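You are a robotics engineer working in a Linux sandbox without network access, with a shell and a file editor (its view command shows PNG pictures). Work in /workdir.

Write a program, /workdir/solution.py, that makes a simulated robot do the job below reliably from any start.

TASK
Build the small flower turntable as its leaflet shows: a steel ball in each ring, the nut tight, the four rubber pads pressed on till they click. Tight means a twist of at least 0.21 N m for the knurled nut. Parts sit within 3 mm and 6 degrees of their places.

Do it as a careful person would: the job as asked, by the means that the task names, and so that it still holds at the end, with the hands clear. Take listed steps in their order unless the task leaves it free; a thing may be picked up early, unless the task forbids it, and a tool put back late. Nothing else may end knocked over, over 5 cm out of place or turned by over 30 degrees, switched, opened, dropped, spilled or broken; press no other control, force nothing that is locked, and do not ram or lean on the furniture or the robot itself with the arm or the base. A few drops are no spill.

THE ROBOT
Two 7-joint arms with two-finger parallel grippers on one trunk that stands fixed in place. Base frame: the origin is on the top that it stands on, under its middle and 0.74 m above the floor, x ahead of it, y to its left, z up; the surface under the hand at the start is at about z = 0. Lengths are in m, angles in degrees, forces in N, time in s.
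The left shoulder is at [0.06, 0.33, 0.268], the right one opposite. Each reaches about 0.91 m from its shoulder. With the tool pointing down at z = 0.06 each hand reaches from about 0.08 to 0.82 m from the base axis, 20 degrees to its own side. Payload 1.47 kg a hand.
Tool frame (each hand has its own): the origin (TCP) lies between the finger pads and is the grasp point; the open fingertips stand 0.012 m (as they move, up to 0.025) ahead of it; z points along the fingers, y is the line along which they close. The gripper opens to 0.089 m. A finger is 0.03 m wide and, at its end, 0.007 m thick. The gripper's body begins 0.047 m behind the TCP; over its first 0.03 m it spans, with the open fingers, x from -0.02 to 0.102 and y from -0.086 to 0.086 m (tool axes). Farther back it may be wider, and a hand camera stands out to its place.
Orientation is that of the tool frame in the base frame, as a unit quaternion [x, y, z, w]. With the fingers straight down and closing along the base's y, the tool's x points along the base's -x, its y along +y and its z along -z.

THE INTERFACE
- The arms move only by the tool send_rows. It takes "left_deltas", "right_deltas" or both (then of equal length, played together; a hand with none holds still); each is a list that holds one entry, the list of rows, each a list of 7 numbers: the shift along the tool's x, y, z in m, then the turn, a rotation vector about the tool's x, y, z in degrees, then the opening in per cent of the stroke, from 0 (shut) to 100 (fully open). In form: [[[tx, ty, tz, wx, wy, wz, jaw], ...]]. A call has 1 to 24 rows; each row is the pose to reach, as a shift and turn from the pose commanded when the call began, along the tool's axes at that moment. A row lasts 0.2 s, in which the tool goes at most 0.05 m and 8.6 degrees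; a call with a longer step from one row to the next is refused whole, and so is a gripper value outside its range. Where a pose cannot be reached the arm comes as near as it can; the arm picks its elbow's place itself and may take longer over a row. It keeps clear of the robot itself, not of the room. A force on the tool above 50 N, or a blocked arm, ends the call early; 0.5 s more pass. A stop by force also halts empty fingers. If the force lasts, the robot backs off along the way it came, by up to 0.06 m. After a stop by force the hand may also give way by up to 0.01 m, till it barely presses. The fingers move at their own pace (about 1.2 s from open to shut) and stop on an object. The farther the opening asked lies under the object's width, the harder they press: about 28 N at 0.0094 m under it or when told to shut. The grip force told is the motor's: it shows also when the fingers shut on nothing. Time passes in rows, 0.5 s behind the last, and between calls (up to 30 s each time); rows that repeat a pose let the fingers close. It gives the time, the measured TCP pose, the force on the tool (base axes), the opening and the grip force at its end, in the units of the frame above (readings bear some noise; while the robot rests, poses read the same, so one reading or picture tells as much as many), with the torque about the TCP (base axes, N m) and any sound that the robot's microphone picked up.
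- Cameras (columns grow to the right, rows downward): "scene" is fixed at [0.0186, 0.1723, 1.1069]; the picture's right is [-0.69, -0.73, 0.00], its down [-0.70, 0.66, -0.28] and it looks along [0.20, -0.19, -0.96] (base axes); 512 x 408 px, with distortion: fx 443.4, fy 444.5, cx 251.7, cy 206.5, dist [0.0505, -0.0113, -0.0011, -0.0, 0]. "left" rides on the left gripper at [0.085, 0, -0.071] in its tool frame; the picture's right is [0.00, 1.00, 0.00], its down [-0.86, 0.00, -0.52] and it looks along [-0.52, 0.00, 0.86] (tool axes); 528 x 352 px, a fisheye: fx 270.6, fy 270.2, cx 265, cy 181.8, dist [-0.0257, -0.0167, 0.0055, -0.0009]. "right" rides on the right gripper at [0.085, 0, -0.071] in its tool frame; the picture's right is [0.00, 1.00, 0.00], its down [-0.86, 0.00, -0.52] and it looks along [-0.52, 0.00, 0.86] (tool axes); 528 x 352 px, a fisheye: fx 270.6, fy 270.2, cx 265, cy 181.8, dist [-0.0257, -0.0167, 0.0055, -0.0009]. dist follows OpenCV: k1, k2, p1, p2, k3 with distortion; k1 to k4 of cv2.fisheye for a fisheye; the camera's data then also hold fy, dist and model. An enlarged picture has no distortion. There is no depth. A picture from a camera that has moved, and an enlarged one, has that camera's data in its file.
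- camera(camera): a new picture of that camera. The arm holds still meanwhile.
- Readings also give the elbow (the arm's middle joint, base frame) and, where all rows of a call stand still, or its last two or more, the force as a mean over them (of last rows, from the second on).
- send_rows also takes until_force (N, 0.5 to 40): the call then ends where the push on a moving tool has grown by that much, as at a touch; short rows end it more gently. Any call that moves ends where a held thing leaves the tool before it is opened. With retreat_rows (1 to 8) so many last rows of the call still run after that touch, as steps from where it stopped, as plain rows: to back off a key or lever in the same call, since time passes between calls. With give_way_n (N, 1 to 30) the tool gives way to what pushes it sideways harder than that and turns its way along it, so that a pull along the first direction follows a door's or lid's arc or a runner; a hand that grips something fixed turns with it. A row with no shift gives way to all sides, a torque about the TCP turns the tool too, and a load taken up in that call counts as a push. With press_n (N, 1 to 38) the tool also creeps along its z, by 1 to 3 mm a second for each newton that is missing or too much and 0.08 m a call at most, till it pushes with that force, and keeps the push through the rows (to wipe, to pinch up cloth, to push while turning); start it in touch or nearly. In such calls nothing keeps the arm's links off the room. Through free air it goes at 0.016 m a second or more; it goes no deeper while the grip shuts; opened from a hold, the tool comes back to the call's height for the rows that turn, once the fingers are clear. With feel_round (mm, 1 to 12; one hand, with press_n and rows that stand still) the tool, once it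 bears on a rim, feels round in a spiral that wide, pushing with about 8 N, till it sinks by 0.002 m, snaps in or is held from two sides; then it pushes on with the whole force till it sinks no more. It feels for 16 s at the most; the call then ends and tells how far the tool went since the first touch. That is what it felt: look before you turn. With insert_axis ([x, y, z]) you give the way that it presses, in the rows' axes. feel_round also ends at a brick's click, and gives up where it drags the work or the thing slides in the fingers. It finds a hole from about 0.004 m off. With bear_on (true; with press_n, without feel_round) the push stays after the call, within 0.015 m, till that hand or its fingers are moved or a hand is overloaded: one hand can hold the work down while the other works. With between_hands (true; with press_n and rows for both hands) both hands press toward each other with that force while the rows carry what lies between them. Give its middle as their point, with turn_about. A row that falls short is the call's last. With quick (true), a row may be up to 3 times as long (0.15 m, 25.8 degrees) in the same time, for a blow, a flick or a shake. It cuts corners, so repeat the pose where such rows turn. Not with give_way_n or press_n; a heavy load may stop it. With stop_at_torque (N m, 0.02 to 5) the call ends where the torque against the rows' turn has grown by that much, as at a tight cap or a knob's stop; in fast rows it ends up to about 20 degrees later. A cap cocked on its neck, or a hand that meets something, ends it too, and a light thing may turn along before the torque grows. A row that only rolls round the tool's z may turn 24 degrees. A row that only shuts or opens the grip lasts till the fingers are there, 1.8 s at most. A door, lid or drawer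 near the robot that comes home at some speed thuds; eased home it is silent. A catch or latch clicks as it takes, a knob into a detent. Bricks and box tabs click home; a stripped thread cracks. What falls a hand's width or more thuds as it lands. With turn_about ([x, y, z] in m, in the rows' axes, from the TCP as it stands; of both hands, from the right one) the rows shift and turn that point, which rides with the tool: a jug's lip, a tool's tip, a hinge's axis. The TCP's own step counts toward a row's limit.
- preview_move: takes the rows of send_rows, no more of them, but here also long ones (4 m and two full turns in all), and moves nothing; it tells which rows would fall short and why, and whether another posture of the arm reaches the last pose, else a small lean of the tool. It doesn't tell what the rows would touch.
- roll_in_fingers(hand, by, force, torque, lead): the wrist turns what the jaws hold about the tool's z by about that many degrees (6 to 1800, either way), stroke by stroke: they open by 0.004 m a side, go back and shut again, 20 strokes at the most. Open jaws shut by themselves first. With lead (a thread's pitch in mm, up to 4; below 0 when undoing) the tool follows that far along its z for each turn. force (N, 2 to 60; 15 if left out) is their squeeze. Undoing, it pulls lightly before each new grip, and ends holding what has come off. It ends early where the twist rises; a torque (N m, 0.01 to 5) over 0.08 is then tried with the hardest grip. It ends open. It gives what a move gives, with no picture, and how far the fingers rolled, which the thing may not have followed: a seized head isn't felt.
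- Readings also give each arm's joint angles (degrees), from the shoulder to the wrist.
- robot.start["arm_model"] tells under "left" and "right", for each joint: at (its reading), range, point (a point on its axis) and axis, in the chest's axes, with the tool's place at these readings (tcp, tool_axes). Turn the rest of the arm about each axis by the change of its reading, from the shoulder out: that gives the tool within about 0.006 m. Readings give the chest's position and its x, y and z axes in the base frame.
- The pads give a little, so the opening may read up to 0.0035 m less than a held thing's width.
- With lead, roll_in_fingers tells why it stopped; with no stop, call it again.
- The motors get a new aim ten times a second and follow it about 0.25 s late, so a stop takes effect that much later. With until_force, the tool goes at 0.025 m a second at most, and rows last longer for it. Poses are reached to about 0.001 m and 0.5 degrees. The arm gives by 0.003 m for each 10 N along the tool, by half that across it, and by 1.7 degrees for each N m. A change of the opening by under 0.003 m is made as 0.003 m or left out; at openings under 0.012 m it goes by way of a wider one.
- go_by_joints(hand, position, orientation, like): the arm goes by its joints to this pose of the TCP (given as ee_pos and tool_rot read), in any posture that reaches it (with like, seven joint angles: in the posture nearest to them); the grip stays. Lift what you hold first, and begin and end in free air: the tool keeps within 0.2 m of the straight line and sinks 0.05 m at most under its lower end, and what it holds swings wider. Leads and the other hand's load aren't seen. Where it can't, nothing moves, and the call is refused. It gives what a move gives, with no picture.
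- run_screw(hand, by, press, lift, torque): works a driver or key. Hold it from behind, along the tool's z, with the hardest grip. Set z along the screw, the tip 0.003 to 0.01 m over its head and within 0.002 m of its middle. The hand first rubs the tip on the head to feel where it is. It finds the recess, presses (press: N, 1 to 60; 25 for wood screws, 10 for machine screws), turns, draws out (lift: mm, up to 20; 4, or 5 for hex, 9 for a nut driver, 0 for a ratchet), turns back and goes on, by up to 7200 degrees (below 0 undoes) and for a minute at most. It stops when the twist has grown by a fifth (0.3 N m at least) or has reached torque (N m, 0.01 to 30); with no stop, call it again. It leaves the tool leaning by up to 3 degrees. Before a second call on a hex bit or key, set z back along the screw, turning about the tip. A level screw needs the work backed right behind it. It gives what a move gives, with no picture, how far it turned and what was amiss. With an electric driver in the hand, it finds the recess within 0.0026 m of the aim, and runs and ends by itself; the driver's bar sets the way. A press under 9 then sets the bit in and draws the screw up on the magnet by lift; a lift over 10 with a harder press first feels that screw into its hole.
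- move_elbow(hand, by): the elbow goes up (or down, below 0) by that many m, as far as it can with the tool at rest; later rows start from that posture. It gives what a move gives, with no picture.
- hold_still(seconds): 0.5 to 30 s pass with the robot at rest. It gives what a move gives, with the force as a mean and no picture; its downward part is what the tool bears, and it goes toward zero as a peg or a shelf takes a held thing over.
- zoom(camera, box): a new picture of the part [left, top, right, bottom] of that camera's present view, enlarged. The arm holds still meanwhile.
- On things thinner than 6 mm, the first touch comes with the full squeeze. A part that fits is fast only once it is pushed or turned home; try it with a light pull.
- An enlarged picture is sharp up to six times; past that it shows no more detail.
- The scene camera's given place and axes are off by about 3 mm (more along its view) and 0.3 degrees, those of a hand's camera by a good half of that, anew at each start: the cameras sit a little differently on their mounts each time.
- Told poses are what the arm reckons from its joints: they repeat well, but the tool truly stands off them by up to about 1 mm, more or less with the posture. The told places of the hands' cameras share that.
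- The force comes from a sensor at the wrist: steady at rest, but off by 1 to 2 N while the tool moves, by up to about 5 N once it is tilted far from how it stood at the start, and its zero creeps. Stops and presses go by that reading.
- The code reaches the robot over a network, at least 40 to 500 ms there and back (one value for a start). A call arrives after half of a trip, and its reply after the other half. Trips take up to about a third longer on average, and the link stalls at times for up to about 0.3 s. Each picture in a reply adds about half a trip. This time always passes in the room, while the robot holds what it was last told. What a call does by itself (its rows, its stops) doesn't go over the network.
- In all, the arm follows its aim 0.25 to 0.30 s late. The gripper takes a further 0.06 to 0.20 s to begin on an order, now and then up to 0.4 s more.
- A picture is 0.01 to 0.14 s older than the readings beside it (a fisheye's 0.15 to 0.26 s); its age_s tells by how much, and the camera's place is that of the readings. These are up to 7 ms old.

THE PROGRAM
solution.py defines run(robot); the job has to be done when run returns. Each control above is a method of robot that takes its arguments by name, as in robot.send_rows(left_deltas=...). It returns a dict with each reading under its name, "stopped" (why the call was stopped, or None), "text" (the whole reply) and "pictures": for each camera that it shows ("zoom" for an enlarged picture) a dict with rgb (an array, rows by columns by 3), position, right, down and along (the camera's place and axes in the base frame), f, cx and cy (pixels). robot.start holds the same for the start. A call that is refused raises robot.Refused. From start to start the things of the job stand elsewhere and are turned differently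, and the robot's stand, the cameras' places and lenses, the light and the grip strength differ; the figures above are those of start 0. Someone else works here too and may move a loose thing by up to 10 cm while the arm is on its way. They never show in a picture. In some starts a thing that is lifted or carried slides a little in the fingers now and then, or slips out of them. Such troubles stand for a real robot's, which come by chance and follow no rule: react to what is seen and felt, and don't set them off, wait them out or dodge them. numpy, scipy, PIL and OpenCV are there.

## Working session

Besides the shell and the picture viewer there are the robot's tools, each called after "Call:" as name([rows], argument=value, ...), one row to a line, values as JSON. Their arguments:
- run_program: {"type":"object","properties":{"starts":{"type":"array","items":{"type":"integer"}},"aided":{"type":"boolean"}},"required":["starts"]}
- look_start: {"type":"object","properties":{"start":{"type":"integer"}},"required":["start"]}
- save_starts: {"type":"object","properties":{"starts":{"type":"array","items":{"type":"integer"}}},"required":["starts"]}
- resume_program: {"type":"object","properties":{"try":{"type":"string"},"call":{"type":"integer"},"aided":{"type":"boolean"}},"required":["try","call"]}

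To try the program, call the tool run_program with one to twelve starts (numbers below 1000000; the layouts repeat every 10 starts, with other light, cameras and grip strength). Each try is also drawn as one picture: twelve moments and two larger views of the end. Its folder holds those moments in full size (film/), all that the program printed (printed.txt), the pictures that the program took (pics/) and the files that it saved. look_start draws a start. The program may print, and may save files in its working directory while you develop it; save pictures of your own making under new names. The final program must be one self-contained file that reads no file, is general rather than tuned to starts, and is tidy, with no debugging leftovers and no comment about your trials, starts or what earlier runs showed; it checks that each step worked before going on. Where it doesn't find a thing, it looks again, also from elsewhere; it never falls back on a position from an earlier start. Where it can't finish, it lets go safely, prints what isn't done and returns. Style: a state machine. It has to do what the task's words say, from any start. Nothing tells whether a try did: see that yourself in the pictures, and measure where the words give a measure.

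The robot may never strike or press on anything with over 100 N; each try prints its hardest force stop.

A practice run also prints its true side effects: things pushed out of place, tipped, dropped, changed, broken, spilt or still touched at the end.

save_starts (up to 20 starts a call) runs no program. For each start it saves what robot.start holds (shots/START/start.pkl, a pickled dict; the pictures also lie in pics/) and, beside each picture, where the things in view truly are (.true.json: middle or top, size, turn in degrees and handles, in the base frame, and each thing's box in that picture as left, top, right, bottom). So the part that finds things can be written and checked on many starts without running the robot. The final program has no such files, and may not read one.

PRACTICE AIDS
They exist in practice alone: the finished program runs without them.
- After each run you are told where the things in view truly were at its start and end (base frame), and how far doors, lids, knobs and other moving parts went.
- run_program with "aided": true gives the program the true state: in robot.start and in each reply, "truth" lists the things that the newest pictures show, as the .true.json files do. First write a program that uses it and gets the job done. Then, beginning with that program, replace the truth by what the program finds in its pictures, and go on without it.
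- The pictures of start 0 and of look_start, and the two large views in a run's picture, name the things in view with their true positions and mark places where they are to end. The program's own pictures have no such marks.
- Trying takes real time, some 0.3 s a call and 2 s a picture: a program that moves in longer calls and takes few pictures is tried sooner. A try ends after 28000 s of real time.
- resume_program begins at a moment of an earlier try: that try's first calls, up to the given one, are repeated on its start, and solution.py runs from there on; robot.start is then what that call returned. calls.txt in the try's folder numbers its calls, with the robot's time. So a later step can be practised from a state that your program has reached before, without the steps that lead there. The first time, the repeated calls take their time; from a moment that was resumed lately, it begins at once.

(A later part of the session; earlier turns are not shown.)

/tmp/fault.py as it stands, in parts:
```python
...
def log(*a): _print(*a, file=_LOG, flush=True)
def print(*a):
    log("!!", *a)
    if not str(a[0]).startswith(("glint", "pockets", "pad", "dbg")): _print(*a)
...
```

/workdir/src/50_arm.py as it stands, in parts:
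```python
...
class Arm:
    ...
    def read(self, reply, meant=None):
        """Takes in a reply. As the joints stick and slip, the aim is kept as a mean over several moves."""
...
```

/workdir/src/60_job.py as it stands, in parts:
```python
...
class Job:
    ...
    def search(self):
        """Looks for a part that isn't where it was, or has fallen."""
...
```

Call:
run_program(starts=[27,21])

```text
start 27: the program ran to its end; ended at 854 s after 629 calls; force stops 0; side effects: none; picture: runs/026_start27/film.png
truly, at the start (base frame, m): green spindle base middle [0.337, -0.051, 0.035], turned -89.0 degrees; brass bush middle [0.464, -0.084, 0.015], turned -116.0 degrees; ball cage middle [0.213, -0.251, 0.005], turned -99.0 degrees; steel ball middle [0.247, -0.383, 0.019], turned -101.0 degrees; steel ball middle [0.288, -0.391, 0.019], turned -101.0 degrees; steel ball middle [0.33, -0.4, 0.019], turned -101.0 degrees; steel ball middle [0.371, -0.408, 0.019], turned -101.0 degrees; steel ball middle [0.239, -0.424, 0.019], turned -101.0 degrees; steel ball middle [0.28, -0.433, 0.019], turned -101.0 degrees; steel ball middle [0.321, -0.441, 0.019], turned -101.0 degrees; steel ball middle [0.362, -0.449, 0.019], turned -101.0 degrees; plywood disc middle [0.3, 0.204, 0.012], turned -88.0 degrees; thick washer middle [0.397, -0.199, 0.004], turned -105.0 degrees; knurled nut middle [0.441, -0.323, 0.006], turned -121.0 degrees; rubber pad middle [0.472, 0.057, 0.013], turned -100.0 degrees; rubber pad middle [0.454, 0.188, 0.013], turned -128.0 degrees
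truly, at the end (base frame, m): green spindle base middle [0.337, -0.051, 0.035], turned -89.0 degrees; brass bush middle [0.337, -0.05, 0.035], turned -97.0 degrees; ball cage middle [0.337, -0.05, 0.025], turned -75.0 degrees; steel ball middle [0.396, -0.035, 0.028], turned 30.0 degrees; steel ball middle [0.389, -0.08, 0.028], turned -52.0 degrees; steel ball middle [0.353, -0.108, 0.028], turned -47.0 degrees; steel ball middle [0.322, 0.009, 0.028], turned 169.0 degrees; steel ball middle [0.367, 0.002, 0.028], turned -27.0 degrees; steel ball middle [0.286, -0.019, 0.028], turned -16.0 degrees; steel ball middle [0.302, -0.045, 0.028], turned 122.0 degrees; steel ball middle [0.306, -0.102, 0.028], turned -40.0 degrees; plywood disc middle [0.3, 0.204, 0.012], turned -88.0 degrees; thick washer middle [0.397, -0.199, 0.004], turned -105.0 degrees; knurled nut middle [0.441, -0.323, 0.006], turned -121.0 degrees; rubber pad middle [0.472, 0.057, 0.013], turned -100.0 degrees; rubber pad middle [0.454, 0.188, 0.013], turned -128.0 degrees
FAULT ball share 0.28 at [ 287.46 -279.94   30.01] t=209.2
MOUNT: the ball slipped out of the fingers.
FAULT ball share 0.97 at [284.56 -20.38  58.11] t=289.3
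MOUNT: the ball slipped out of the fingers.
FAULT ball share 0.40 at [ 362.14 -262.3    29.91] t=366.1
MOUNT: the ball slipped out of the fingers.
FAULT ball share 0.39 at [ 342.27 -155.69   38.67] t=505.9
MOUNT: the ball slipped out of the fingers.
APPROACH: there is no room or reach for the hand.
APPROACH: there is no room or reach for the hand.
APPROACH: there is no room or reach for the hand.
APPROACH: there is no room or reach for the hand.
APPROACH: there is no room or reach for the hand.
APPROACH: there is no room or reach for the hand.
APPROACH: there is no room or reach for the hand.
APPROACH: there is no room or reach for the hand.
APPROACH: there is no room or reach for the hand.
Not done: ball (1 to go), disc (1 to go), washer (1 to go), nut (1 to go), pad (4 to go), tightening the nut, pressing the pads home.

start 21: the program ran to its end; ended at 1063 s after 567 calls; force stops 0; side effects: none; picture: runs/026_start21/film.png
truly, at the start (base frame, m): green spindle base middle [0.243, 0.013, 0.035], turned -86.0 degrees; brass bush middle [0.4, -0.14, 0.015], turned -107.0 degrees; ball cage middle [0.204, -0.203, 0.005], turned -87.0 degrees; steel ball middle [0.243, -0.326, 0.019], turned -118.0 degrees; steel ball middle [0.281, -0.346, 0.019], turned -118.0 degrees; steel ball middle [0.318, -0.365, 0.019], turned -118.0 degrees; steel ball middle [0.355, -0.384, 0.019], turned -118.0 degrees; steel ball middle [0.224, -0.363, 0.019], turned -118.0 degrees; steel ball middle [0.261, -0.383, 0.019], turned -118.0 degrees; steel ball middle [0.298, -0.402, 0.019], turned -118.0 degrees; steel ball middle [0.336, -0.422, 0.019], turned -118.0 degrees; plywood disc middle [0.23, 0.264, 0.012], turned -93.0 degrees; thick washer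 middle [0.329, -0.164, 0.004], turned -106.0 degrees; knurled nut middle [0.437, -0.228, 0.006], turned -65.0 degrees; rubber pad middle [0.385, 0.173, 0.013], turned -68.0 degrees; rubber pad middle [0.402, 0.236, 0.013], turned -91.0 degrees
truly, at the end (base frame, m): green spindle base middle [0.242, 0.013, 0.035], turned -86.0 degrees; ball cage middle [0.242, 0.015, 0.025], turned -68.0 degrees; plywood disc middle [0.241, 0.014, 0.047], turned -114.0 degrees; thick washer middle [0.242, 0.013, 0.053], turned -157.0 degrees; knurled nut middle [0.242, 0.013, 0.063], turned -49.0 degrees; rubber pad middle [0.18, -0.009, 0.061], turned 42.0 degrees; rubber pad middle [0.265, -0.047, 0.061], turned -111.0 degrees; rubber pad middle [0.218, 0.076, 0.061], turned -130.0 degrees; rubber pad middle [0.303, 0.038, 0.061], turned -152.0 degrees; potted bay middle [0.294, -0.597, 0.253], turned 0.0 degrees
MOUNT: the cage slipped out of the fingers.
FAULT ball share 0.51 at [ 216.86 -153.55   36.57] t=230.8
MOUNT: the ball slipped out of the fingers.
FAULT ball share 0.23 at [ 261.19 -272.14   35.31] t=312.2
MOUNT: the ball slipped out of the fingers.
FAULT ball share 0.97 at [215.7  -39.86  59.76] t=400.7
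MOUNT: the ball slipped out of the fingers.
FAULT ball share 0.14 at [ 230.94 -118.62   29.81] t=496.0
MOUNT: the ball slipped out of the fingers.
The turntable is built.
```

```bash
cd /workdir; for r in 026_start27 026_start21; do echo "#### $r"; awk '/FAULT|slipped/{on=1} /== mount/{on=0} on && (/^==|^!!|fit#.*ball |glint.*[^,]$/ && !/glint/ || /fit#.*cage/ && cage)' runs/$r/log.txt | cut -c1-130 | head -95; done
```

```text
#### 026_start27
!! FAULT ball share 0.28 at [ 287.46 -279.94   30.01] t=209.2
!! MOUNT: the ball slipped out of the fingers.
== recover ball t=210.4
== calibrate ball t=213.5
== inspect ball t=213.5
== approach ball t=216.1
    fit#28 ball block score 1.00 at [ 305.57 -416.64    0.77] moved [-0.09  0.23  0.77] yaw 78.9 tilt 0.0
== pick ball t=220.9
!! FAULT ball share 0.97 at [284.56 -20.38  58.11] t=289.3
!! MOUNT: the ball slipped out of the fingers.
== recover ball t=290.5
== calibrate ball t=293.1
== inspect ball t=293.1
== approach ball t=295.8
    fit#41 ball block score 1.00 at [ 305.62 -416.17    0.72] moved [-0.48  0.09  0.72] yaw 79.3 tilt 0.0
== pick ball t=299.9
!! FAULT ball share 0.40 at [ 362.14 -262.3    29.91] t=366.1
!! MOUNT: the ball slipped out of the fingers.
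== recover ball t=367.3
== calibrate ball t=370.6
== inspect ball t=370.6
== approach ball t=373.2
    fit#54 ball block score 1.00 at [ 305.85 -416.26    1.09] moved [1.66 0.07 1.09] yaw 79.1 tilt 0.0
== pick ball t=377.4
!! FAULT ball share 0.39 at [ 342.27 -155.69   38.67] t=505.9
!! MOUNT: the ball slipped out of the fingers.
== recover ball t=507.1
== calibrate ball t=510.4
== inspect ball t=510.4
== approach ball t=513.5
== search ball t=513.5
    fit#127 ball score 0.60 at [302.17 -44.75  20.  ] moved [-0.43  0.15 -0.  ] yaw -10.4 tilt 0.0
    fit#128 ball score 0.49 at [303.17 -47.6   20.42] moved [-0.13  0.1   0.42] yaw 7.0 tilt 0.0
    fit#129 ball score 0.36 at [300.88 -43.    19.99] moved [ 0.38 -0.2  -0.01] yaw -4.2 tilt 0.0
    fit#130 ball score 0.50 at [303.24 -47.53  20.28] moved [-0.76 -0.53  0.28] yaw -4.1 tilt 0.0
    fit#131 ball score 0.76 at [ 349.21 -195.81   -0.  ] moved [ 0.11  0.19 -0.  ] yaw -5.9 tilt 0.0
== approach ball t=518.3
    fit#132 ball score 0.89 at [ 349.61 -194.58    0.2 ] moved [-0.3   0.53  0.2 ] yaw 8.6 tilt 0.0
== approach ball t=524.7
    fit#133 ball score 0.89 at [ 349.21 -195.23    0.01] moved [-0.41  0.06  0.01] yaw -2.3 tilt 0.0
== approach ball t=526.2
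    fit#134 ball score 0.93 at [ 349.29 -193.99   -0.38] moved [ 0.08  0.53 -0.38] yaw -9.1 tilt 0.0
== approach ball t=527.6
    fit#135 ball score 0.96 at [ 348.83 -194.95    0.08] moved [-0.46  0.44  0.08] yaw 2.5 tilt 0.0
== approach ball t=529.0
    fit#136 ball score 0.89 at [ 349.21 -195.16   -0.35] moved [-0.32  0.49 -0.35] yaw -15.8 tilt 0.0
== approach ball t=530.4
    fit#137 ball score 0.89 at [ 349.39 -194.86   -0.11] moved [-0.52  0.3  -0.11] yaw -17.4 tilt 0.0
== pick ball t=531.8
#### 026_start21
!! MOUNT: the cage slipped out of the fingers.
== recover cage t=191.1
== calibrate cage t=194.4
== inspect cage t=194.4
== approach ball t=196.9
== inspect ball t=204.8
== approach ball t=209.0
    fit#32 ball block score 1.00 at [ 289.99 -374.03    0.96] moved [ 0.99 -0.03  0.96] yaw 62.1 tilt 0.0
== pick ball t=218.4
!! FAULT ball share 0.51 at [ 216.86 -153.55   36.57] t=230.8
!! MOUNT: the ball slipped out of the fingers.
== recover ball t=232.5
== calibrate ball t=235.7
== inspect ball t=235.7
== approach ball t=238.2
    fit#35 ball block score 1.00 at [ 289.76 -373.97    1.4 ] moved [1.77 0.07 1.4 ] yaw 62.0 tilt 0.0
== pick ball t=244.8
!! FAULT ball share 0.23 at [ 261.19 -272.14   35.31] t=312.2
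!! MOUNT: the ball slipped out of the fingers.
== recover ball t=313.4
== calibrate ball t=316.6
== inspect ball t=316.6
== approach ball t=320.9
    fit#48 ball block score 1.00 at [ 289.73 -372.6     1.04] moved [-0.2   0.77  1.04] yaw 62.3 tilt 0.0
== pick ball t=325.6
!! FAULT ball share 0.97 at [215.7  -39.86  59.76] t=400.7
!! MOUNT: the ball slipped out of the fingers.
== recover ball t=402.0
== calibrate ball t=404.7
== inspect ball t=404.7
== approach ball t=406.4
    fit#61 ball block score 1.00 at [ 289.68 -371.53    1.12] moved [-0.36  0.    1.12] yaw 62.0 tilt 0.0
== pick ball t=412.3
!! FAULT ball share 0.14 at [ 230.94 -118.62   29.81] t=496.0
!! MOUNT: the ball slipped out of the fingers.
== recover ball t=497.6
== calibrate ball t=500.8
== inspect ball t=500.8
== approach ball t=504.2
== search ball t=504.2
    fit#101 ball score 0.44 at [235.38 -79.17  19.95] moved [-0.42 -0.27 -0.05] yaw 12.4 tilt 0.0
    fit#102 ball score 0.46 at [235.24 -81.34  19.97] moved [ 0.14  0.36 -0.03] yaw 7.2 tilt 0.0
    fit#103 ball score 0.64 at [233.42 -79.81  19.98] moved [ 0.42 -0.21 -0.02] yaw -8.4 tilt 0.0
    fit#104 ball score 0.53 at [235.7  -80.32  19.97] moved [-0.1  -0.02 -0.03] yaw -2.7 tilt 0.0
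    fit#105 ball score 0.75 at [ 225.04 -139.91   -0.02] moved [-0.46  0.39 -0.02] yaw 5.2 tilt 0.0
== approach ball t=514.1
    fit#106 ball score 0.91 at [ 225.62 -138.81   -0.34] moved [-0.13 -0.3  -0.34] yaw -6.1 tilt 0.0
== approach ball t=519.4
    fit#107 ball score 0.90 at [ 225.58 -139.52   -0.39] moved [-0.73  1.39 -0.39] yaw -4.4 tilt 0.0
== pick ball t=520.9
```

```bash
cd /workdir; for r in 026_start27 026_start21; do echo "#### $r"; awk '/== search/{on=1} /== mount/{on=0} on && (/^==|^!!|fit#.*ball |go_by|n=[0-9][0-9]/)' runs/$r/log.txt | cut -c1-130 | sed -n '18,95p'; done;  grep -B12 "cage slipped" runs/026_start21/log.txt | cut -c1-260
```

```text
#### 026_start27
    fit#72 ball score 0.91 at [ 359.63 -291.42    0.2 ] moved [-0.15  0.68  0.2 ] yaw -6.9 tilt 0.0
== approach ball t=408.7
    fit#73 ball score 0.85 at [ 359.65 -291.29    0.32] moved [0.02 0.84 0.32] yaw -30.8 tilt 0.0
== approach ball t=410.3
    fit#74 ball score 0.91 at [ 359.47 -291.32    0.38] moved [-0.18  0.67  0.38] yaw -54.8 tilt 0.0
== approach ball t=411.6
    fit#75 ball score 0.93 at [ 359.51 -291.42   -0.25] moved [ 0.04  0.6  -0.25] yaw -76.3 tilt 0.0
== approach ball t=413.1
    fit#76 ball score 0.94 at [ 359.54 -291.19    0.04] moved [0.03 0.23 0.04] yaw -95.3 tilt 0.0
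== approach ball t=414.4
    fit#77 ball score 0.90 at [ 359.14 -291.23    0.31] moved [0.3  0.66 0.31] yaw -110.4 tilt 0.0
== approach ball t=415.8
    fit#78 ball score 0.89 at [ 358.78 -291.28   -0.42] moved [-0.36  0.65 -0.42] yaw -135.4 tilt 0.0
== approach ball t=417.2
    fit#79 ball score 0.91 at [ 358.9  -291.2    -0.23] moved [ 0.11  0.78 -0.23] yaw -153.2 tilt 0.0
== approach ball t=418.6
    fit#80 ball score 0.91 at [ 359.37 -291.06    0.01] moved [-0.23  0.84  0.01] yaw -178.8 tilt 0.0
== approach ball t=420.1
    fit#81 ball score 0.90 at [ 359.53 -290.98   -0.25] moved [ 0.16  0.08 -0.25] yaw -200.7 tilt 0.0
== approach ball t=421.5
    fit#82 ball score 0.89 at [ 359.39 -290.94   -0.  ] moved [-0.13  0.74 -0.  ] yaw -222.1 tilt 0.0
== approach ball t=422.9
    fit#83 ball score 0.91 at [ 358.51 -290.93   -0.42] moved [-0.18  0.7  -0.42] yaw -244.6 tilt 0.0
== approach ball t=424.3
    fit#84 ball score 0.93 at [ 358.88 -290.8     0.06] moved [-0.33  0.83  0.06] yaw -263.2 tilt 0.0
== approach ball t=425.7
    fit#85 ball score 0.94 at [ 359.65 -291.18   -0.37] moved [ 0.07  0.33 -0.37] yaw 75.4 tilt 0.0
== approach ball t=427.1
    fit#86 ball score 0.91 at [ 359.11 -290.1    -0.81] moved [-0.54  0.37 -0.81] yaw 66.4 tilt 0.0
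== approach ball t=428.6
    fit#87 ball score 0.93 at [ 359.27 -291.1    -0.11] moved [ 0.16  0.41 -0.11] yaw 42.5 tilt 0.0
== approach ball t=430.0
    fit#88 ball score 0.86 at [ 359.78 -291.17   -0.08] moved [-0.19  0.63 -0.08] yaw 17.7 tilt 0.0
== approach ball t=431.4
    fit#89 ball score 0.93 at [ 359.12 -291.36   -0.3 ] moved [ 0.04  0.51 -0.3 ] yaw -16.8 tilt 0.0
== approach ball t=432.8
    fit#90 ball score 0.93 at [ 359.48 -290.8     0.4 ] moved [0.36 0.55 0.4 ] yaw -36.9 tilt 0.0
== approach ball t=434.2
    fit#91 ball score 0.93 at [ 359.69 -291.03    0.36] moved [0.21 1.17 0.36] yaw -68.9 tilt 0.0
== approach ball t=435.6
    fit#92 ball score 0.90 at [ 359.59 -291.45    0.21] moved [-0.1   0.98  0.21] yaw -93.6 tilt 0.0
== approach ball t=437.0
    fit#93 ball score 0.91 at [ 359.26 -290.76    0.32] moved [0.37 0.69 0.32] yaw -119.9 tilt 0.0
== approach ball t=438.4
    fit#94 ball score 0.93 at [ 359.34 -290.98    0.42] moved [0.09 1.18 0.42] yaw -143.8 tilt 0.0
== approach ball t=439.9
    fit#95 ball score 0.96 at [ 358.69 -291.23   -0.25] moved [ 0.05  0.45 -0.25] yaw -171.3 tilt 0.0
== approach ball t=441.3
    fit#96 ball score 0.93 at [ 358.92 -290.98   -0.21] moved [ 0.23  0.25 -0.21] yaw -187.6 tilt 0.0
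== approach ball t=442.7
    fit#97 ball score 0.86 at [ 358.6 -291.2   -0.3] moved [-0.32  0.48 -0.3 ] yaw -207.0 tilt 0.0
== approach ball t=444.1
    fit#98 ball score 0.88 at [ 359.11 -290.53   -0.51] moved [-0.19  0.68 -0.51] yaw -232.2 tilt 0.0
== approach ball t=445.6
    fit#99 ball score 0.94 at [ 358.86 -290.76   -0.44] moved [-0.25  0.47 -0.44] yaw -267.8 tilt 0.0
== approach ball t=447.0
    fit#100 ball score 0.91 at [ 358.73 -290.87   -0.06] moved [-0.12  0.59 -0.06] yaw 70.7 tilt 0.0
== approach ball t=448.4
    fit#101 ball score 0.91 at [ 358.95 -291.16    0.06] moved [0.22 0.41 0.06] yaw 47.7 tilt 0.0
== approach ball t=449.8
    fit#102 ball score 0.89 at [ 359.15 -291.31    0.11] moved [0.2  0.56 0.11] yaw 32.5 tilt 0.0
== approach ball t=451.2
    fit#103 ball score 0.93 at [ 359.37 -290.99    0.24] moved [0.22 1.02 0.24] yaw 8.9 tilt 0.0
== approach ball t=452.7
    fit#104 ball score 0.91 at [ 359.25 -291.28   -0.11] moved [-0.12  0.41 -0.11] yaw -14.3 tilt 0.0
== approach ball t=454.1
    fit#105 ball score 0.91 at [ 359.22 -291.2    -0.37] moved [-0.03  0.09 -0.37] yaw -22.7 tilt 0.0
== approach ball t=455.5
    fit#106 ball score 0.93 at [ 359.59 -291.12    0.02] moved [-0.33  0.77  0.02] yaw -33.2 tilt 0.0
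== approach ball t=456.9
    fit#107 ball score 0.91 at [ 359.31 -291.26    0.07] moved [-0.28  0.56  0.07] yaw -56.7 tilt 0.0
== approach ball t=458.3
    fit#108 ball score 0.91 at [ 359.42 -290.91   -0.25] moved [ 0.11  0.35 -0.25] yaw -81.0 tilt 0.0
== approach ball t=459.7
    fit#109 ball score 0.94 at [ 359.34 -291.14    0.22] moved [-0.07  0.47  0.22] yaw -101.8 tilt 0.0
== approach ball t=461.1
    fit#110 ball score 0.93 at [ 358.75 -290.88   -0.28] moved [ 0.1   0.26 -0.28] yaw -118.9 tilt 0.1
== approach ball t=462.5
#### 026_start21
    fit#81 ball score 0.30 at [ 362.41 -371.21   11.94] moved [-0.06  1.21 -0.06] yaw -8.8 tilt 0.0
    fit#82 ball score 0.69 at [ 297.49 -168.26    0.02] moved [-0.31  0.04  0.02] yaw 0.7 tilt 0.0
    fit#83 ball score 0.65 at [ 299.24 -171.08   -0.12] moved [ 0.74  0.02 -0.12] yaw 4.3 tilt 0.0
    fit#84 ball score 0.47 at [ 296.38 -170.42   -0.06] moved [ 0.68 -0.02 -0.06] yaw -13.9 tilt 0.0
    fit#85 ball score 0.61 at [ 299.17 -171.16   -0.05] moved [-0.03 -0.76 -0.05] yaw 15.5 tilt 0.0
== approach ball t=447.0
   451.5 r send_ n=14  p=[ 297.6 -167.7   87.9] gap=28.1 F=[0.0, 0.6, -0.2] sw=-5 q4,7=[164, 15] out=0.433  
    fit#86 ball score 0.89 at [ 297.3  -169.35    0.17] moved [-0.2   0.31  0.17] yaw -5.6 tilt 0.0
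== approach ball t=451.5
   453.0 r go_by n=0  p=[ 297.7 -167.7   88.2] gap=28.3 F=[-0.1, 0.8, -0.5] sw=-24 q4,7=[163, 10] out=0.416  
    fit#87 ball score 0.86 at [ 297.14 -169.17    0.17] moved [-0.15  0.18  0.17] yaw -17.0 tilt 0.0
== approach ball t=454.1
    fit#88 ball score 0.88 at [ 297.45 -169.34   -0.11] moved [ 0.3  -0.17 -0.11] yaw -16.8 tilt 0.0
== pick ball t=455.6
   461.1 r send_ n=12 {'until_force': 3.0} p=[ 297.9 -169.    24.8] gap=28.1 F=[-0.3, 0.3, 0.5] sw=-33 q4,7=[166, 16] out=0.402 st
== search ball t=476.7
   480.5 r send_ n=12  p=[ 234.2 -152.6  330.8] gap=24.5 F=[0.0, 0.7, -0.4] sw=-14 q4,7=[142, 43] out=0.458  
    fit#93 ball score 0.56 at [235.74 -78.71  19.92] moved [ 0.19 -0.27 -0.08] yaw 36.9 tilt 0.0
    fit#94 ball score 0.51 at [236.27 -81.48  20.04] moved [ 0.03 -0.24  0.04] yaw 12.4 tilt 0.0
    fit#95 ball score 0.60 at [234.09 -80.76  19.97] moved [ 0.64 -0.23 -0.03] yaw 0.5 tilt 0.0
    fit#96 ball score 0.55 at [236.87 -81.14  19.97] moved [ 0.62 -0.61 -0.03] yaw -4.3 tilt 0.0
    fit#97 ball score 0.74 at [ 218.45 -184.5    -0.06] moved [-0.1   0.43 -0.06] yaw -7.2 tilt 0.0
== approach ball t=482.4
   486.4 r send_ n=10  p=[ 219.1 -185.    87.7] gap=28.3 F=[-0.2, 0.5, -0.6] sw=-16 q4,7=[176, 41] out=0.457  
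    fit#98 ball score 0.84 at [ 219.04 -184.32    0.11] moved [-0.11  0.19  0.11] yaw -1.4 tilt 0.0
== pick ball t=486.4
   491.0 r send_ n=13 {'until_force': 3.0} p=[ 219.2 -183.8   25. ] gap=28.3 F=[0.2, 0.8, 0.3] sw=-6 q4,7=[179, 39] out=0.430 stop
== search ball t=504.2
   505.7 r go_by n=0  p=[242.2  14.3 160.9] gap=12.7 F=[-0.2, 0.6, -0.3] sw=-27 q4,7=[140, 37] out=0.401  
   511.2 r send_ n=24  p=[216.8 -49.2 330.4] gap=12.7 F=[-0.2, 0.9, -0.8] sw=-48 q4,7=[121, 106] out=0.387  
    fit#101 ball score 0.44 at [235.38 -79.17  19.95] moved [-0.42 -0.27 -0.05] yaw 12.4 tilt 0.0
    fit#102 ball score 0.46 at [235.24 -81.34  19.97] moved [ 0.14  0.36 -0.03] yaw 7.2 tilt 0.0
    fit#103 ball score 0.64 at [233.42 -79.81  19.98] moved [ 0.42 -0.21 -0.02] yaw -8.4 tilt 0.0
    fit#104 ball score 0.53 at [235.7  -80.32  19.97] moved [-0.1  -0.02 -0.03] yaw -2.7 tilt 0.0
    fit#105 ball score 0.75 at [ 225.04 -139.91   -0.02] moved [-0.46  0.39 -0.02] yaw 5.2 tilt 0.0
== approach ball t=514.1
   516.7 r go_by n=0  p=[214.3 -55.7 330.5] gap=88.8 F=[0.4, 1.1, -0.4] sw=-25 q4,7=[121, 123] out=0.422  
   519.4 r send_ n=10  p=[ 225.3 -141.    88.2] gap=28.1 F=[-0.2, 0.8, -0.5] sw=-19 q4,7=[169, 117] out=0.435  
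    fit#106 ball score 0.91 at [ 225.62 -138.81   -0.34] moved [-0.13 -0.3  -0.34] yaw -6.1 tilt 0.0
== approach ball t=519.4
    fit#107 ball score 0.90 at [ 225.58 -139.52   -0.39] moved [-0.73  1.39 -0.39] yaw -4.4 tilt 0.0
== pick ball t=520.9
   527.2 r send_ n=12 {'until_force': 3.0} p=[ 226.1 -139.4   24.8] gap=28.1 F=[0.0, 0.7, -0.5] sw=-32 q4,7=[171, 117] out=0.399 s
== search ball t=544.0
    fit#112 ball score 0.72 at [235.47 -78.73  20.04] moved [-0.21  0.59  0.04] yaw 11.6 tilt 0.0
== approach ball t=548.9
   552.7 r send_ n=11  p=[235.  -79.2 108.3] gap=27.6 F=[0.2, 0.6, -0.1] sw=-3 q4,7=[159, 93] out=0.433  
    fit#113 ball score 0.88 at [235.11 -79.04  19.83] moved [-0.36  0.39 -0.17] yaw 32.9 tilt 0.0
== approach ball t=552.7
   554.3 r go_by n=0  p=[234.9 -79.5 108.1] gap=27.6 F=[-0.1, 0.6, -0.5] sw=-25 q4,7=[158, 87] out=0.417  
    fit#114 ball score 0.89 at [235.01 -78.65  20.02] moved [-0.09  0.39  0.02] yaw 49.3 tilt 0.0
== approach ball t=555.1
    fit#115 ball score 0.86 at [234.9  -78.66  19.65] moved [-0.81  0.69 -0.35] yaw 70.2 tilt 0.0
== approach ball t=556.5
    fit#116 ball score 0.91 at [234.92 -78.71  19.92] moved [ 0.02 -0.05 -0.08] yaw 78.0 tilt 0.0
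== approach ball t=557.8
    fit#117 ball score 0.88 at [235.09 -78.57  19.75] moved [ 0.16  0.14 -0.25] yaw 88.6 tilt 0.0
== approach ball t=559.2
    fit#118 ball score 0.86 at [235.02 -78.63  19.92] moved [-0.07 -0.06 -0.08] yaw -251.1 tilt 0.0
== approach ball t=560.5
    fit#119 ball score 0.88 at [235.11 -78.61  19.94] moved [-0.61  0.03 -0.06] yaw -223.8 tilt 0.0
== approach ball t=561.8
    fit#120 ball score 0.88 at [234.81 -78.39  19.79] moved [-0.3   0.22 -0.21] yaw -211.3 tilt 0.0
== approach ball t=563.1
    fit#121 ball score 0.85 at [234.98 -78.59  20.03] moved [-0.53  0.5   0.03] yaw -193.9 tilt 0.0
== approach ball t=564.4
    fit#122 ball score 0.88 at [234.98 -78.59  20.08] moved [-0.69  0.71  0.08] yaw -165.6 tilt 0.0
== approach ball t=565.8
    fit#123 ball score 0.89 at [234.95 -78.57  20.09] moved [-0.03  0.02  0.09] yaw -154.6 tilt 0.0
== approach ball t=567.1
    fit#124 ball score 0.86 at [234.83 -78.45  19.78] moved [-0.13  0.12 -0.22] yaw -147.1 tilt 0.0
== approach ball t=568.4
    fit#125 ball score 0.89 at [234.89 -78.49  19.81] moved [ 0.06 -0.04 -0.19] yaw -131.4 tilt 0.0
== approach ball t=569.8
    fit#126 ball score 0.88 at [234.91 -78.53  20.  ] moved [ 0.02 -0.03  0.  ] yaw -119.1 tilt 0.0
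== approach ball t=571.1
    fit#127 ball score 0.88 at [234.92 -78.53  19.99] moved [ 0.01 -0.01 -0.01] yaw -100.0 tilt 0.0
== approach ball t=572.5
   169.5 l send_ n=1  p=[ 203.2 -202.5   30.8] gap=32.9 F=[-0.2, 0.1, 0.8] sw=-178 q4,7=[105, 74] out=0.192  
   170.6 l send_ n=2  p=[ 203.1 -201.7   46.8] gap=32.9 F=[0.0, 0.2, -0.5] sw=-175 q4,7=[106, 75] out=0.199  
== mount cage t=170.6
   173.9 l send_ n=13  p=[242.6  14.  108. ] gap=32.9 F=[-0.1, -0.2, -0.2] sw=-93 q4,7=[145, 72] out=0.334  
   174.8 l send_ n=1  p=[242.1  12.7 107.8] gap=32.9 F=[0.0, -0.1, -0.4] sw=-93 q4,7=[145, 72] out=0.333  
   175.7 l send_ n=1  p=[242.4  12.7 107.4] gap=32.9 F=[0.0, -0.1, -0.3] sw=-93 q4,7=[145, 72] out=0.333  
   179.0 l send_ n=13 {'until_force': 3.0} p=[242.6  12.6  82.5] gap=32.9 F=[-0.1, -0.5, -0.2] sw=-105 q4,7=[146, 72] out=0.324  
    fit#25 cage score 0.84 at [242.66  12.93  52.02] moved [-0.02  0.3  -0.41] yaw 15.4 tilt 0.2
    fit#26 pin score 0.95 at [242.68  13.26  69.62] moved [-0.18  0.27  0.  ] yaw 0.0 tilt 0.0
   180.1 l send_ n=1  p=[242.5  12.6  82.6] gap=32.9 F=[0.0, -0.4, -0.2] sw=-105 q4,7=[146, 72] out=0.324  
   181.5 l send_ n=18 {'until_force': 4.0} p=[242.6  12.4  79.7] gap=32.9 F=[0.2, 0.0, -0.3] sw=-107 q4,7=[146, 72] out=0.323 stopped in row 4 (left hand): TOUCH; the commanded pose now lies on the row's line, as far 
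   191.1 l send_ n=2 {'press_n': 8, 'feel_round': 2} p=[240.9  15.7  54.1] gap=21.1 F=[-0.1, -0.2, 1.0] sw=-120 q4,7=[148, 70] out=0.315 stopped in row 2 (left hand): the held thing left the tool; the commanded pose is now the  
!! MOUNT: the cage slipped out of the fingers.
```

```bash
cd /workdir; cat > dev/ins.py <<'E'
import sys,re,glob,numpy as np,collections
tot=collections.Counter(); bad=collections.Counter()
for f in sorted(sum([glob.glob(f'/workdir/runs/{p}/log.txt') for p in sys.argv[1:]],[])):
    L=open(f).read().split('\n'); kind=None
    for i,l in enumerate(L):
        if l.startswith('=='): st,kind=l.split()[1:3]
        if kind and st=='mount' and "'until_force': 4.0" in l:
            tot[kind]+=1
            if 'feel_round' in L[i+1]:
                bad[kind]+=1
                P=lambda s: np.array(re.search(r'p=\[(.*?)\]',s).group(1).split(),float)
                j=i+1
                while 'feel_round' in L[j+1]: j+=1
                print(f.split('/')[3],kind,l.split()[1],'before',P(L[i-1]) if 'p=' in L[i-1] else '','touch',P(l),'end-touch',(P(L[j])-P(l)).round(1),'n',j-i,re.search(r'F=\[.*?\]',L[j]).group(0),re.search(r'gap=\S*',L[j]).group(0),re.search(r'sw=\S*',L[j]).group(0), 'LEFT' if 'left the' in L[j] else '')
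print(tot,bad)
E
python3 dev/ins.py '02[1-6]*'
```

```text
023_start21 bush r before [242.8  12.5 108.8] touch [242.7  12.4  85.4] end-touch [  0.3   0.4 -28.8] n 1 F=[-1.9, 0.6, 6.6] gap=16.8 sw=-27 
023_start21 washer r before [242.8  13.8  97.4] touch [243.   13.8  93.4] end-touch [ -0.5  -0.1 -19.3] n 1 F=[1.5, -3.5, 9.1] gap=25.9 sw=-14 
023_start22 cage r before [310.7 -51.7  83.3] touch [310.7 -51.6  79.8] end-touch [  1.9  -2.  -29.2] n 1 F=[-1.0, 0.2, 0.9] gap=34.0 sw=-26 
023_start22 nut r before [310.  -54.5  97.4] touch [310.5 -54.3  94.6] end-touch [ 0.2  1.5 -5.2] n 1 F=[-7.0, 4.9, 6.2] gap=27.7 sw=-39 
023_start22 pad l before [246.6 -35.4  94.7] touch [246.3 -36.3  90.5] end-touch [ 0.  -1.3 -8.8] n 1 F=[-0.5, 0.5, 1.3] gap=23.8 sw=-17 
023_start27 bush r before [336.6 -49.8 108.6] touch [336.6 -50.2  85.5] end-touch [  0.1   1.  -28.7] n 1 F=[0.1, -4.4, 9.7] gap=16.8 sw=-20 
023_start33 bush r before [244.3  66.3 108.5] touch [243.8  66.3 104.6] end-touch [ -0.4  -1.  -48.4] n 1 F=[0.6, -0.1, 1.0] gap=18.0 sw=-34 
024_start22 bush r before [310.8 -52.4 109.9] touch [311.6 -52.2  86.4] end-touch [ -1.    0.2 -28.8] n 1 F=[-0.2, -0.4, 0.3] gap=16.8 sw=-23 
024_start27 bush r before [336.9 -50.6 108.7] touch [336.8 -50.4  85.7] end-touch [ -0.2   0.  -29. ] n 1 F=[-0.3, -0.5, 0.7] gap=16.8 sw=-22 
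024_start29 bush r before [247.3  71.3 109. ] touch [247.8  71.1  86.1] end-touch [ -0.6  -0.1 -29.8] n 1 F=[-0.3, -0.5, 0.4] gap=16.8 sw=-10 
024_start30 cage r before [258.9 117.7  83.2] touch [258.9 118.4  79.5] end-touch [ -1.7   0.9 -29.4] n 1 F=[-0.1, -4.8, 9.8] gap=34.0 sw=-9 
024_start31 bush r before [243.5  12.2 108.5] touch [244.3  12.6  85.6] end-touch [ -0.7  -0.3 -28.9] n 1 F=[0.1, 0.4, 0.7] gap=16.8 sw=-25 
025_start27 disc l before [336.8 -50.1  78.8] touch [337.  -50.5  76. ] end-touch [ -1.1   0.1 -13.5] n 1 F=[-0.2, 0.1, 7.0] gap=36.0 sw=-33 
025_start27 pad l before [397.4 -33.4  94.7] touch [398.1 -33.3  89.6] end-touch [ 1.1 -0.6 -7.8] n 1 F=[-0.2, 0.9, 6.7] gap=23.2 sw=-20 
025_start30 bush r before [257.7 118.3 109. ] touch [257.9 118.5  85.5] end-touch [ -0.3   0.5 -28.9] n 1 F=[-0.8, -3.4, 7.5] gap=16.8 sw=-66 
026_start21 cage l before [242.5  12.6  82.6] touch [242.6  12.4  79.7] end-touch [ -1.7   3.3 -25.6] n 1 F=[-0.1, -0.2, 1.0] gap=21.1 sw=-120 LEFT
026_start21 nut r before [241.   14.3  97.6] touch [241.4  14.5  94. ] end-touch [-0.4 -1.  -5.1] n 1 F=[0.6, -2.3, 6.6] gap=27.6 sw=-16 
026_start27 bush r before [336.5 -51.3 109.1] touch [337.2 -51.1  85.7] end-touch [ -0.7  -1.1 -29.1] n 1 F=[0.2, -0.3, 0.5] gap=16.8 sw=-23 
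Counter({'ball': 95, 'pad': 42, 'bush': 14, 'cage': 13, 'disc': 11, 'washer': 11, 'nut': 11}) Counter({'bush': 9, 'cage': 3, 'nut': 2, 'pad': 2, 'washer': 1, 'disc': 1})
```

```bash
cd /workdir; cat dev/sim.py | head -120
```

```text
# kinematic harness: tests planning only.  usage: sim.py first last [mode]
exec(open('/workdir/dev/v.py').read())
import traceback, collections
SURVEYS={}
for f in sorted(glob.glob('/workdir/runs/*/survey[23][0-9].pkl')):
    SURVEYS[int(f.split('start')[1].split('/')[0])%10]=f
SHAPES={s.name:s for s in (BUSH,CAGE,DISC,TRAY,NUT,WASHER,PAD,BALL)}
class Robot:
    class Refused(Exception): pass
    def __init__(s,layout): s.start=load(f'/workdir/shots/{17 if layout==7 else layout}/start.pkl')
def reply(arm,pose,q,gap,stopped=None,heard=None):
    k=arm.side
    return {k+'_ee_pos':pose.p.tolist(),k+'_tool_rot':Rotation.from_matrix(pose.R).as_quat().tolist(),k+'_finger_gap':gap,k+'_joint angles':q.tolist(),'stopped':stopped,'heard':heard}
def fake_call(arm,control,**k):
    job=arm.job; J=arm.joints; gap=arm.opening
    if arm.load: gap=arm.load_width
    elif sys._getframe(3).f_code.co_name=='pick' and arm.opening<PARTS[job.kind].width: gap=PARTS[job.kind].width
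    job.stat['calls']+=1
    if control=='hold_still': return {}
    if control=='go_by_joints':
        q=vec(*k['like']); return reply(arm,Pose(vec(*k['position']),Rotation.from_quat(k['orientation']).as_matrix()),q,gap)
    if control=='roll_in_fingers':
        return reply(arm,arm.pose.shifted(-UP*0.007),arm.angles,0.042,'torque asked for')
    rows=k[arm.side+'_deltas'][0]; q=arm.angles; pose=arm.aim; assert 0<len(rows)<=24,len(rows)
    poses=[arm.aim@Pose(vec(*r[:3]),turn(*r[3:6])) for r in rows]
    for a,b in zip([pose]+poses,poses): assert norm(a.p-b.p)<=0.05 and norm(turn_vector(b.R@a.R.T))<=8.6
    stopped=None
    if 'until_force' in k and poses[-1].p[2]<pose.p[2]-0.002:
        f=sys._getframe(3); name=f.f_code.co_name; z=sys._getframe(2).f_locals['z']
        back={'calibrate':0.005,'insert':0.003,'press':0.004 if k['until_force']<5 else 0.018,'set_down':0.008}.get(name)
        if name=='pick' and abs(z-(f.f_locals['touch'].p[2]-0.004))<1e-9: back=0.004
        if back: poses=between(pose,poses[-1].shifted(UP*back),0.005); stopped='touch'
    lim=J.limits; J.limits=lim+np.outer((7,7,7,1.5,7,7,5),(-1,1))
    for p in poses:
        n=J.solve(p,q)
        if n is None: job.notes.append(f'IK {arm.side} {sys._getframe(3).f_code.co_name} {p.p} {q.round()}'); stopped='blocked'; break
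        q,pose=n,p
        job.stat['out']=max(job.stat['out'],J.outreach(q)-J.elbow_room)
    J.limits=lim
    return reply(arm,pose,q,gap,stopped,'snap')
Arm.call=fake_call
class FakePicture:
    def sees(s,p): return np.ones(len(p),bool)
Arm.look=lambda *a: FakePicture()
def fit(shape,pose,*a,**k): return Fit(Pose(pose.p.copy(),pose.R),1.0,Pose(ORIGIN))
locate=identify=fit
def sits_at(shape,pose,pic):
    job=CUR[0]
    if shape is BALL and pose.p[2]<0.015: return not any(norm(pose.p-job.tray_pose()@POCKETS[i])<0.01 for i in job.taken)
    return any(norm(job.seat(shape,i).p-pose.p)<0.002 for i in job.mounted[shape])
CUR=[None]
class SimJob(Job):
    def __init__(s,layout,seed,mode):
        Job.__init__(s,Robot(layout)); s.notes=[]; s.stat=collections.Counter(out=-1); s.taken=set(); CUR[0]=s
        for a in s.arms: a.job=s
        s.layout,s.rng,s.mode=layout,np.random.default_rng(seed),mode
    def tray_pose(s): return next(t.pose for t in s.loose if t.shape is TRAY)
    def forget(s,thing):
        if thing.holder: s.taken.add(int(np.argmin(norm(thing.holder.pose@POCKETS-thing.pose.p))))
        Job.forget(s,thing)
    def survey(s):
        s.take(None)
        if s.base: return State.CALIBRATE
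        d=load(SURVEYS[s.layout]); s.room=Room(d['heights'],d['walls']); s.base=Thing(BASE,Pose(d['centre']))
        for n,p,R in d['loose']: s.add(SHAPES[n],Pose(p,R))
        for arm,wall in zip(s.arms,s.room.walls):
            arm.joints.elbow_room=max(0.45,abs(wall)-0.035)
            k=arm.joints.sense; arm.pose=arm.aim=Pose(vec(0.30,-0.33*k,0.52),tool_axes(-90*k)); arm.angles=arm.joints.solve(arm.pose)
        s.what=''
        if s.mode!='none':
            things=[t for t in s.loose if t.shape is not BALL]+[s.base]*2
            for _ in range(300):
                t=things[s.rng.integers(len(things))]
                if s.mode not in ('move',t.shape.name): continue
                sh=polar(s.rng.uniform(0.07,0.1),s.rng.uniform(0,360)); pts=t.pose@np.r_[t.shape.edges(UP)[0],t.shape.face]+sh
                if s.terrain(t).under(pts,0.012).max()==0 and s.room.leeway(pts)>0.0 and t.pose.p[0]+sh[0]>0.1:
                    s.relocate(t,t.pose.shifted(sh)); s.what=f'{t.shape.name}->{t.pose.p[:2].round(3)}'; break
        return State.CALIBRATE
    def slide(s):
        s.notes.append(f'slide {s.part.shape.name} {s.space(s.part):.3f}'); r=Job.slide(s); s.notes[-1]+=f'>{s.space(s.part):.3f}'; return r
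_p=print
def one(seed,mode):
    global print
    L=sorted(SURVEYS)[seed%len(SURVEYS)]; job=SimJob(L,seed,mode); t=time.time()
    print=lambda m: job.notes.append(f'[{job.kind.name}] {m}')
    try: job.run()
    except Exception: job.notes.append(traceback.format_exc()[-400:])
    print=_p
    notes=[f'{n}x{c}' if c>1 else n for n,c in collections.Counter(job.notes).items() if 'is built' not in n]
    print(seed,f'L{L}',job.what,'OK' if not job.undone() else 'FAIL',f"{time.time()-t:.0f}s out{job.stat['out']:.3f}",'; '.join(n[:110] if 'Error' not in n else n for n in notes[:5] if 'Not done' not in n),flush=True)
    return job
if sys.argv[0].endswith('sim.py'):
    for seed in range(int(sys.argv[1]),int(sys.argv[2])): one(seed,sys.argv[3])
```

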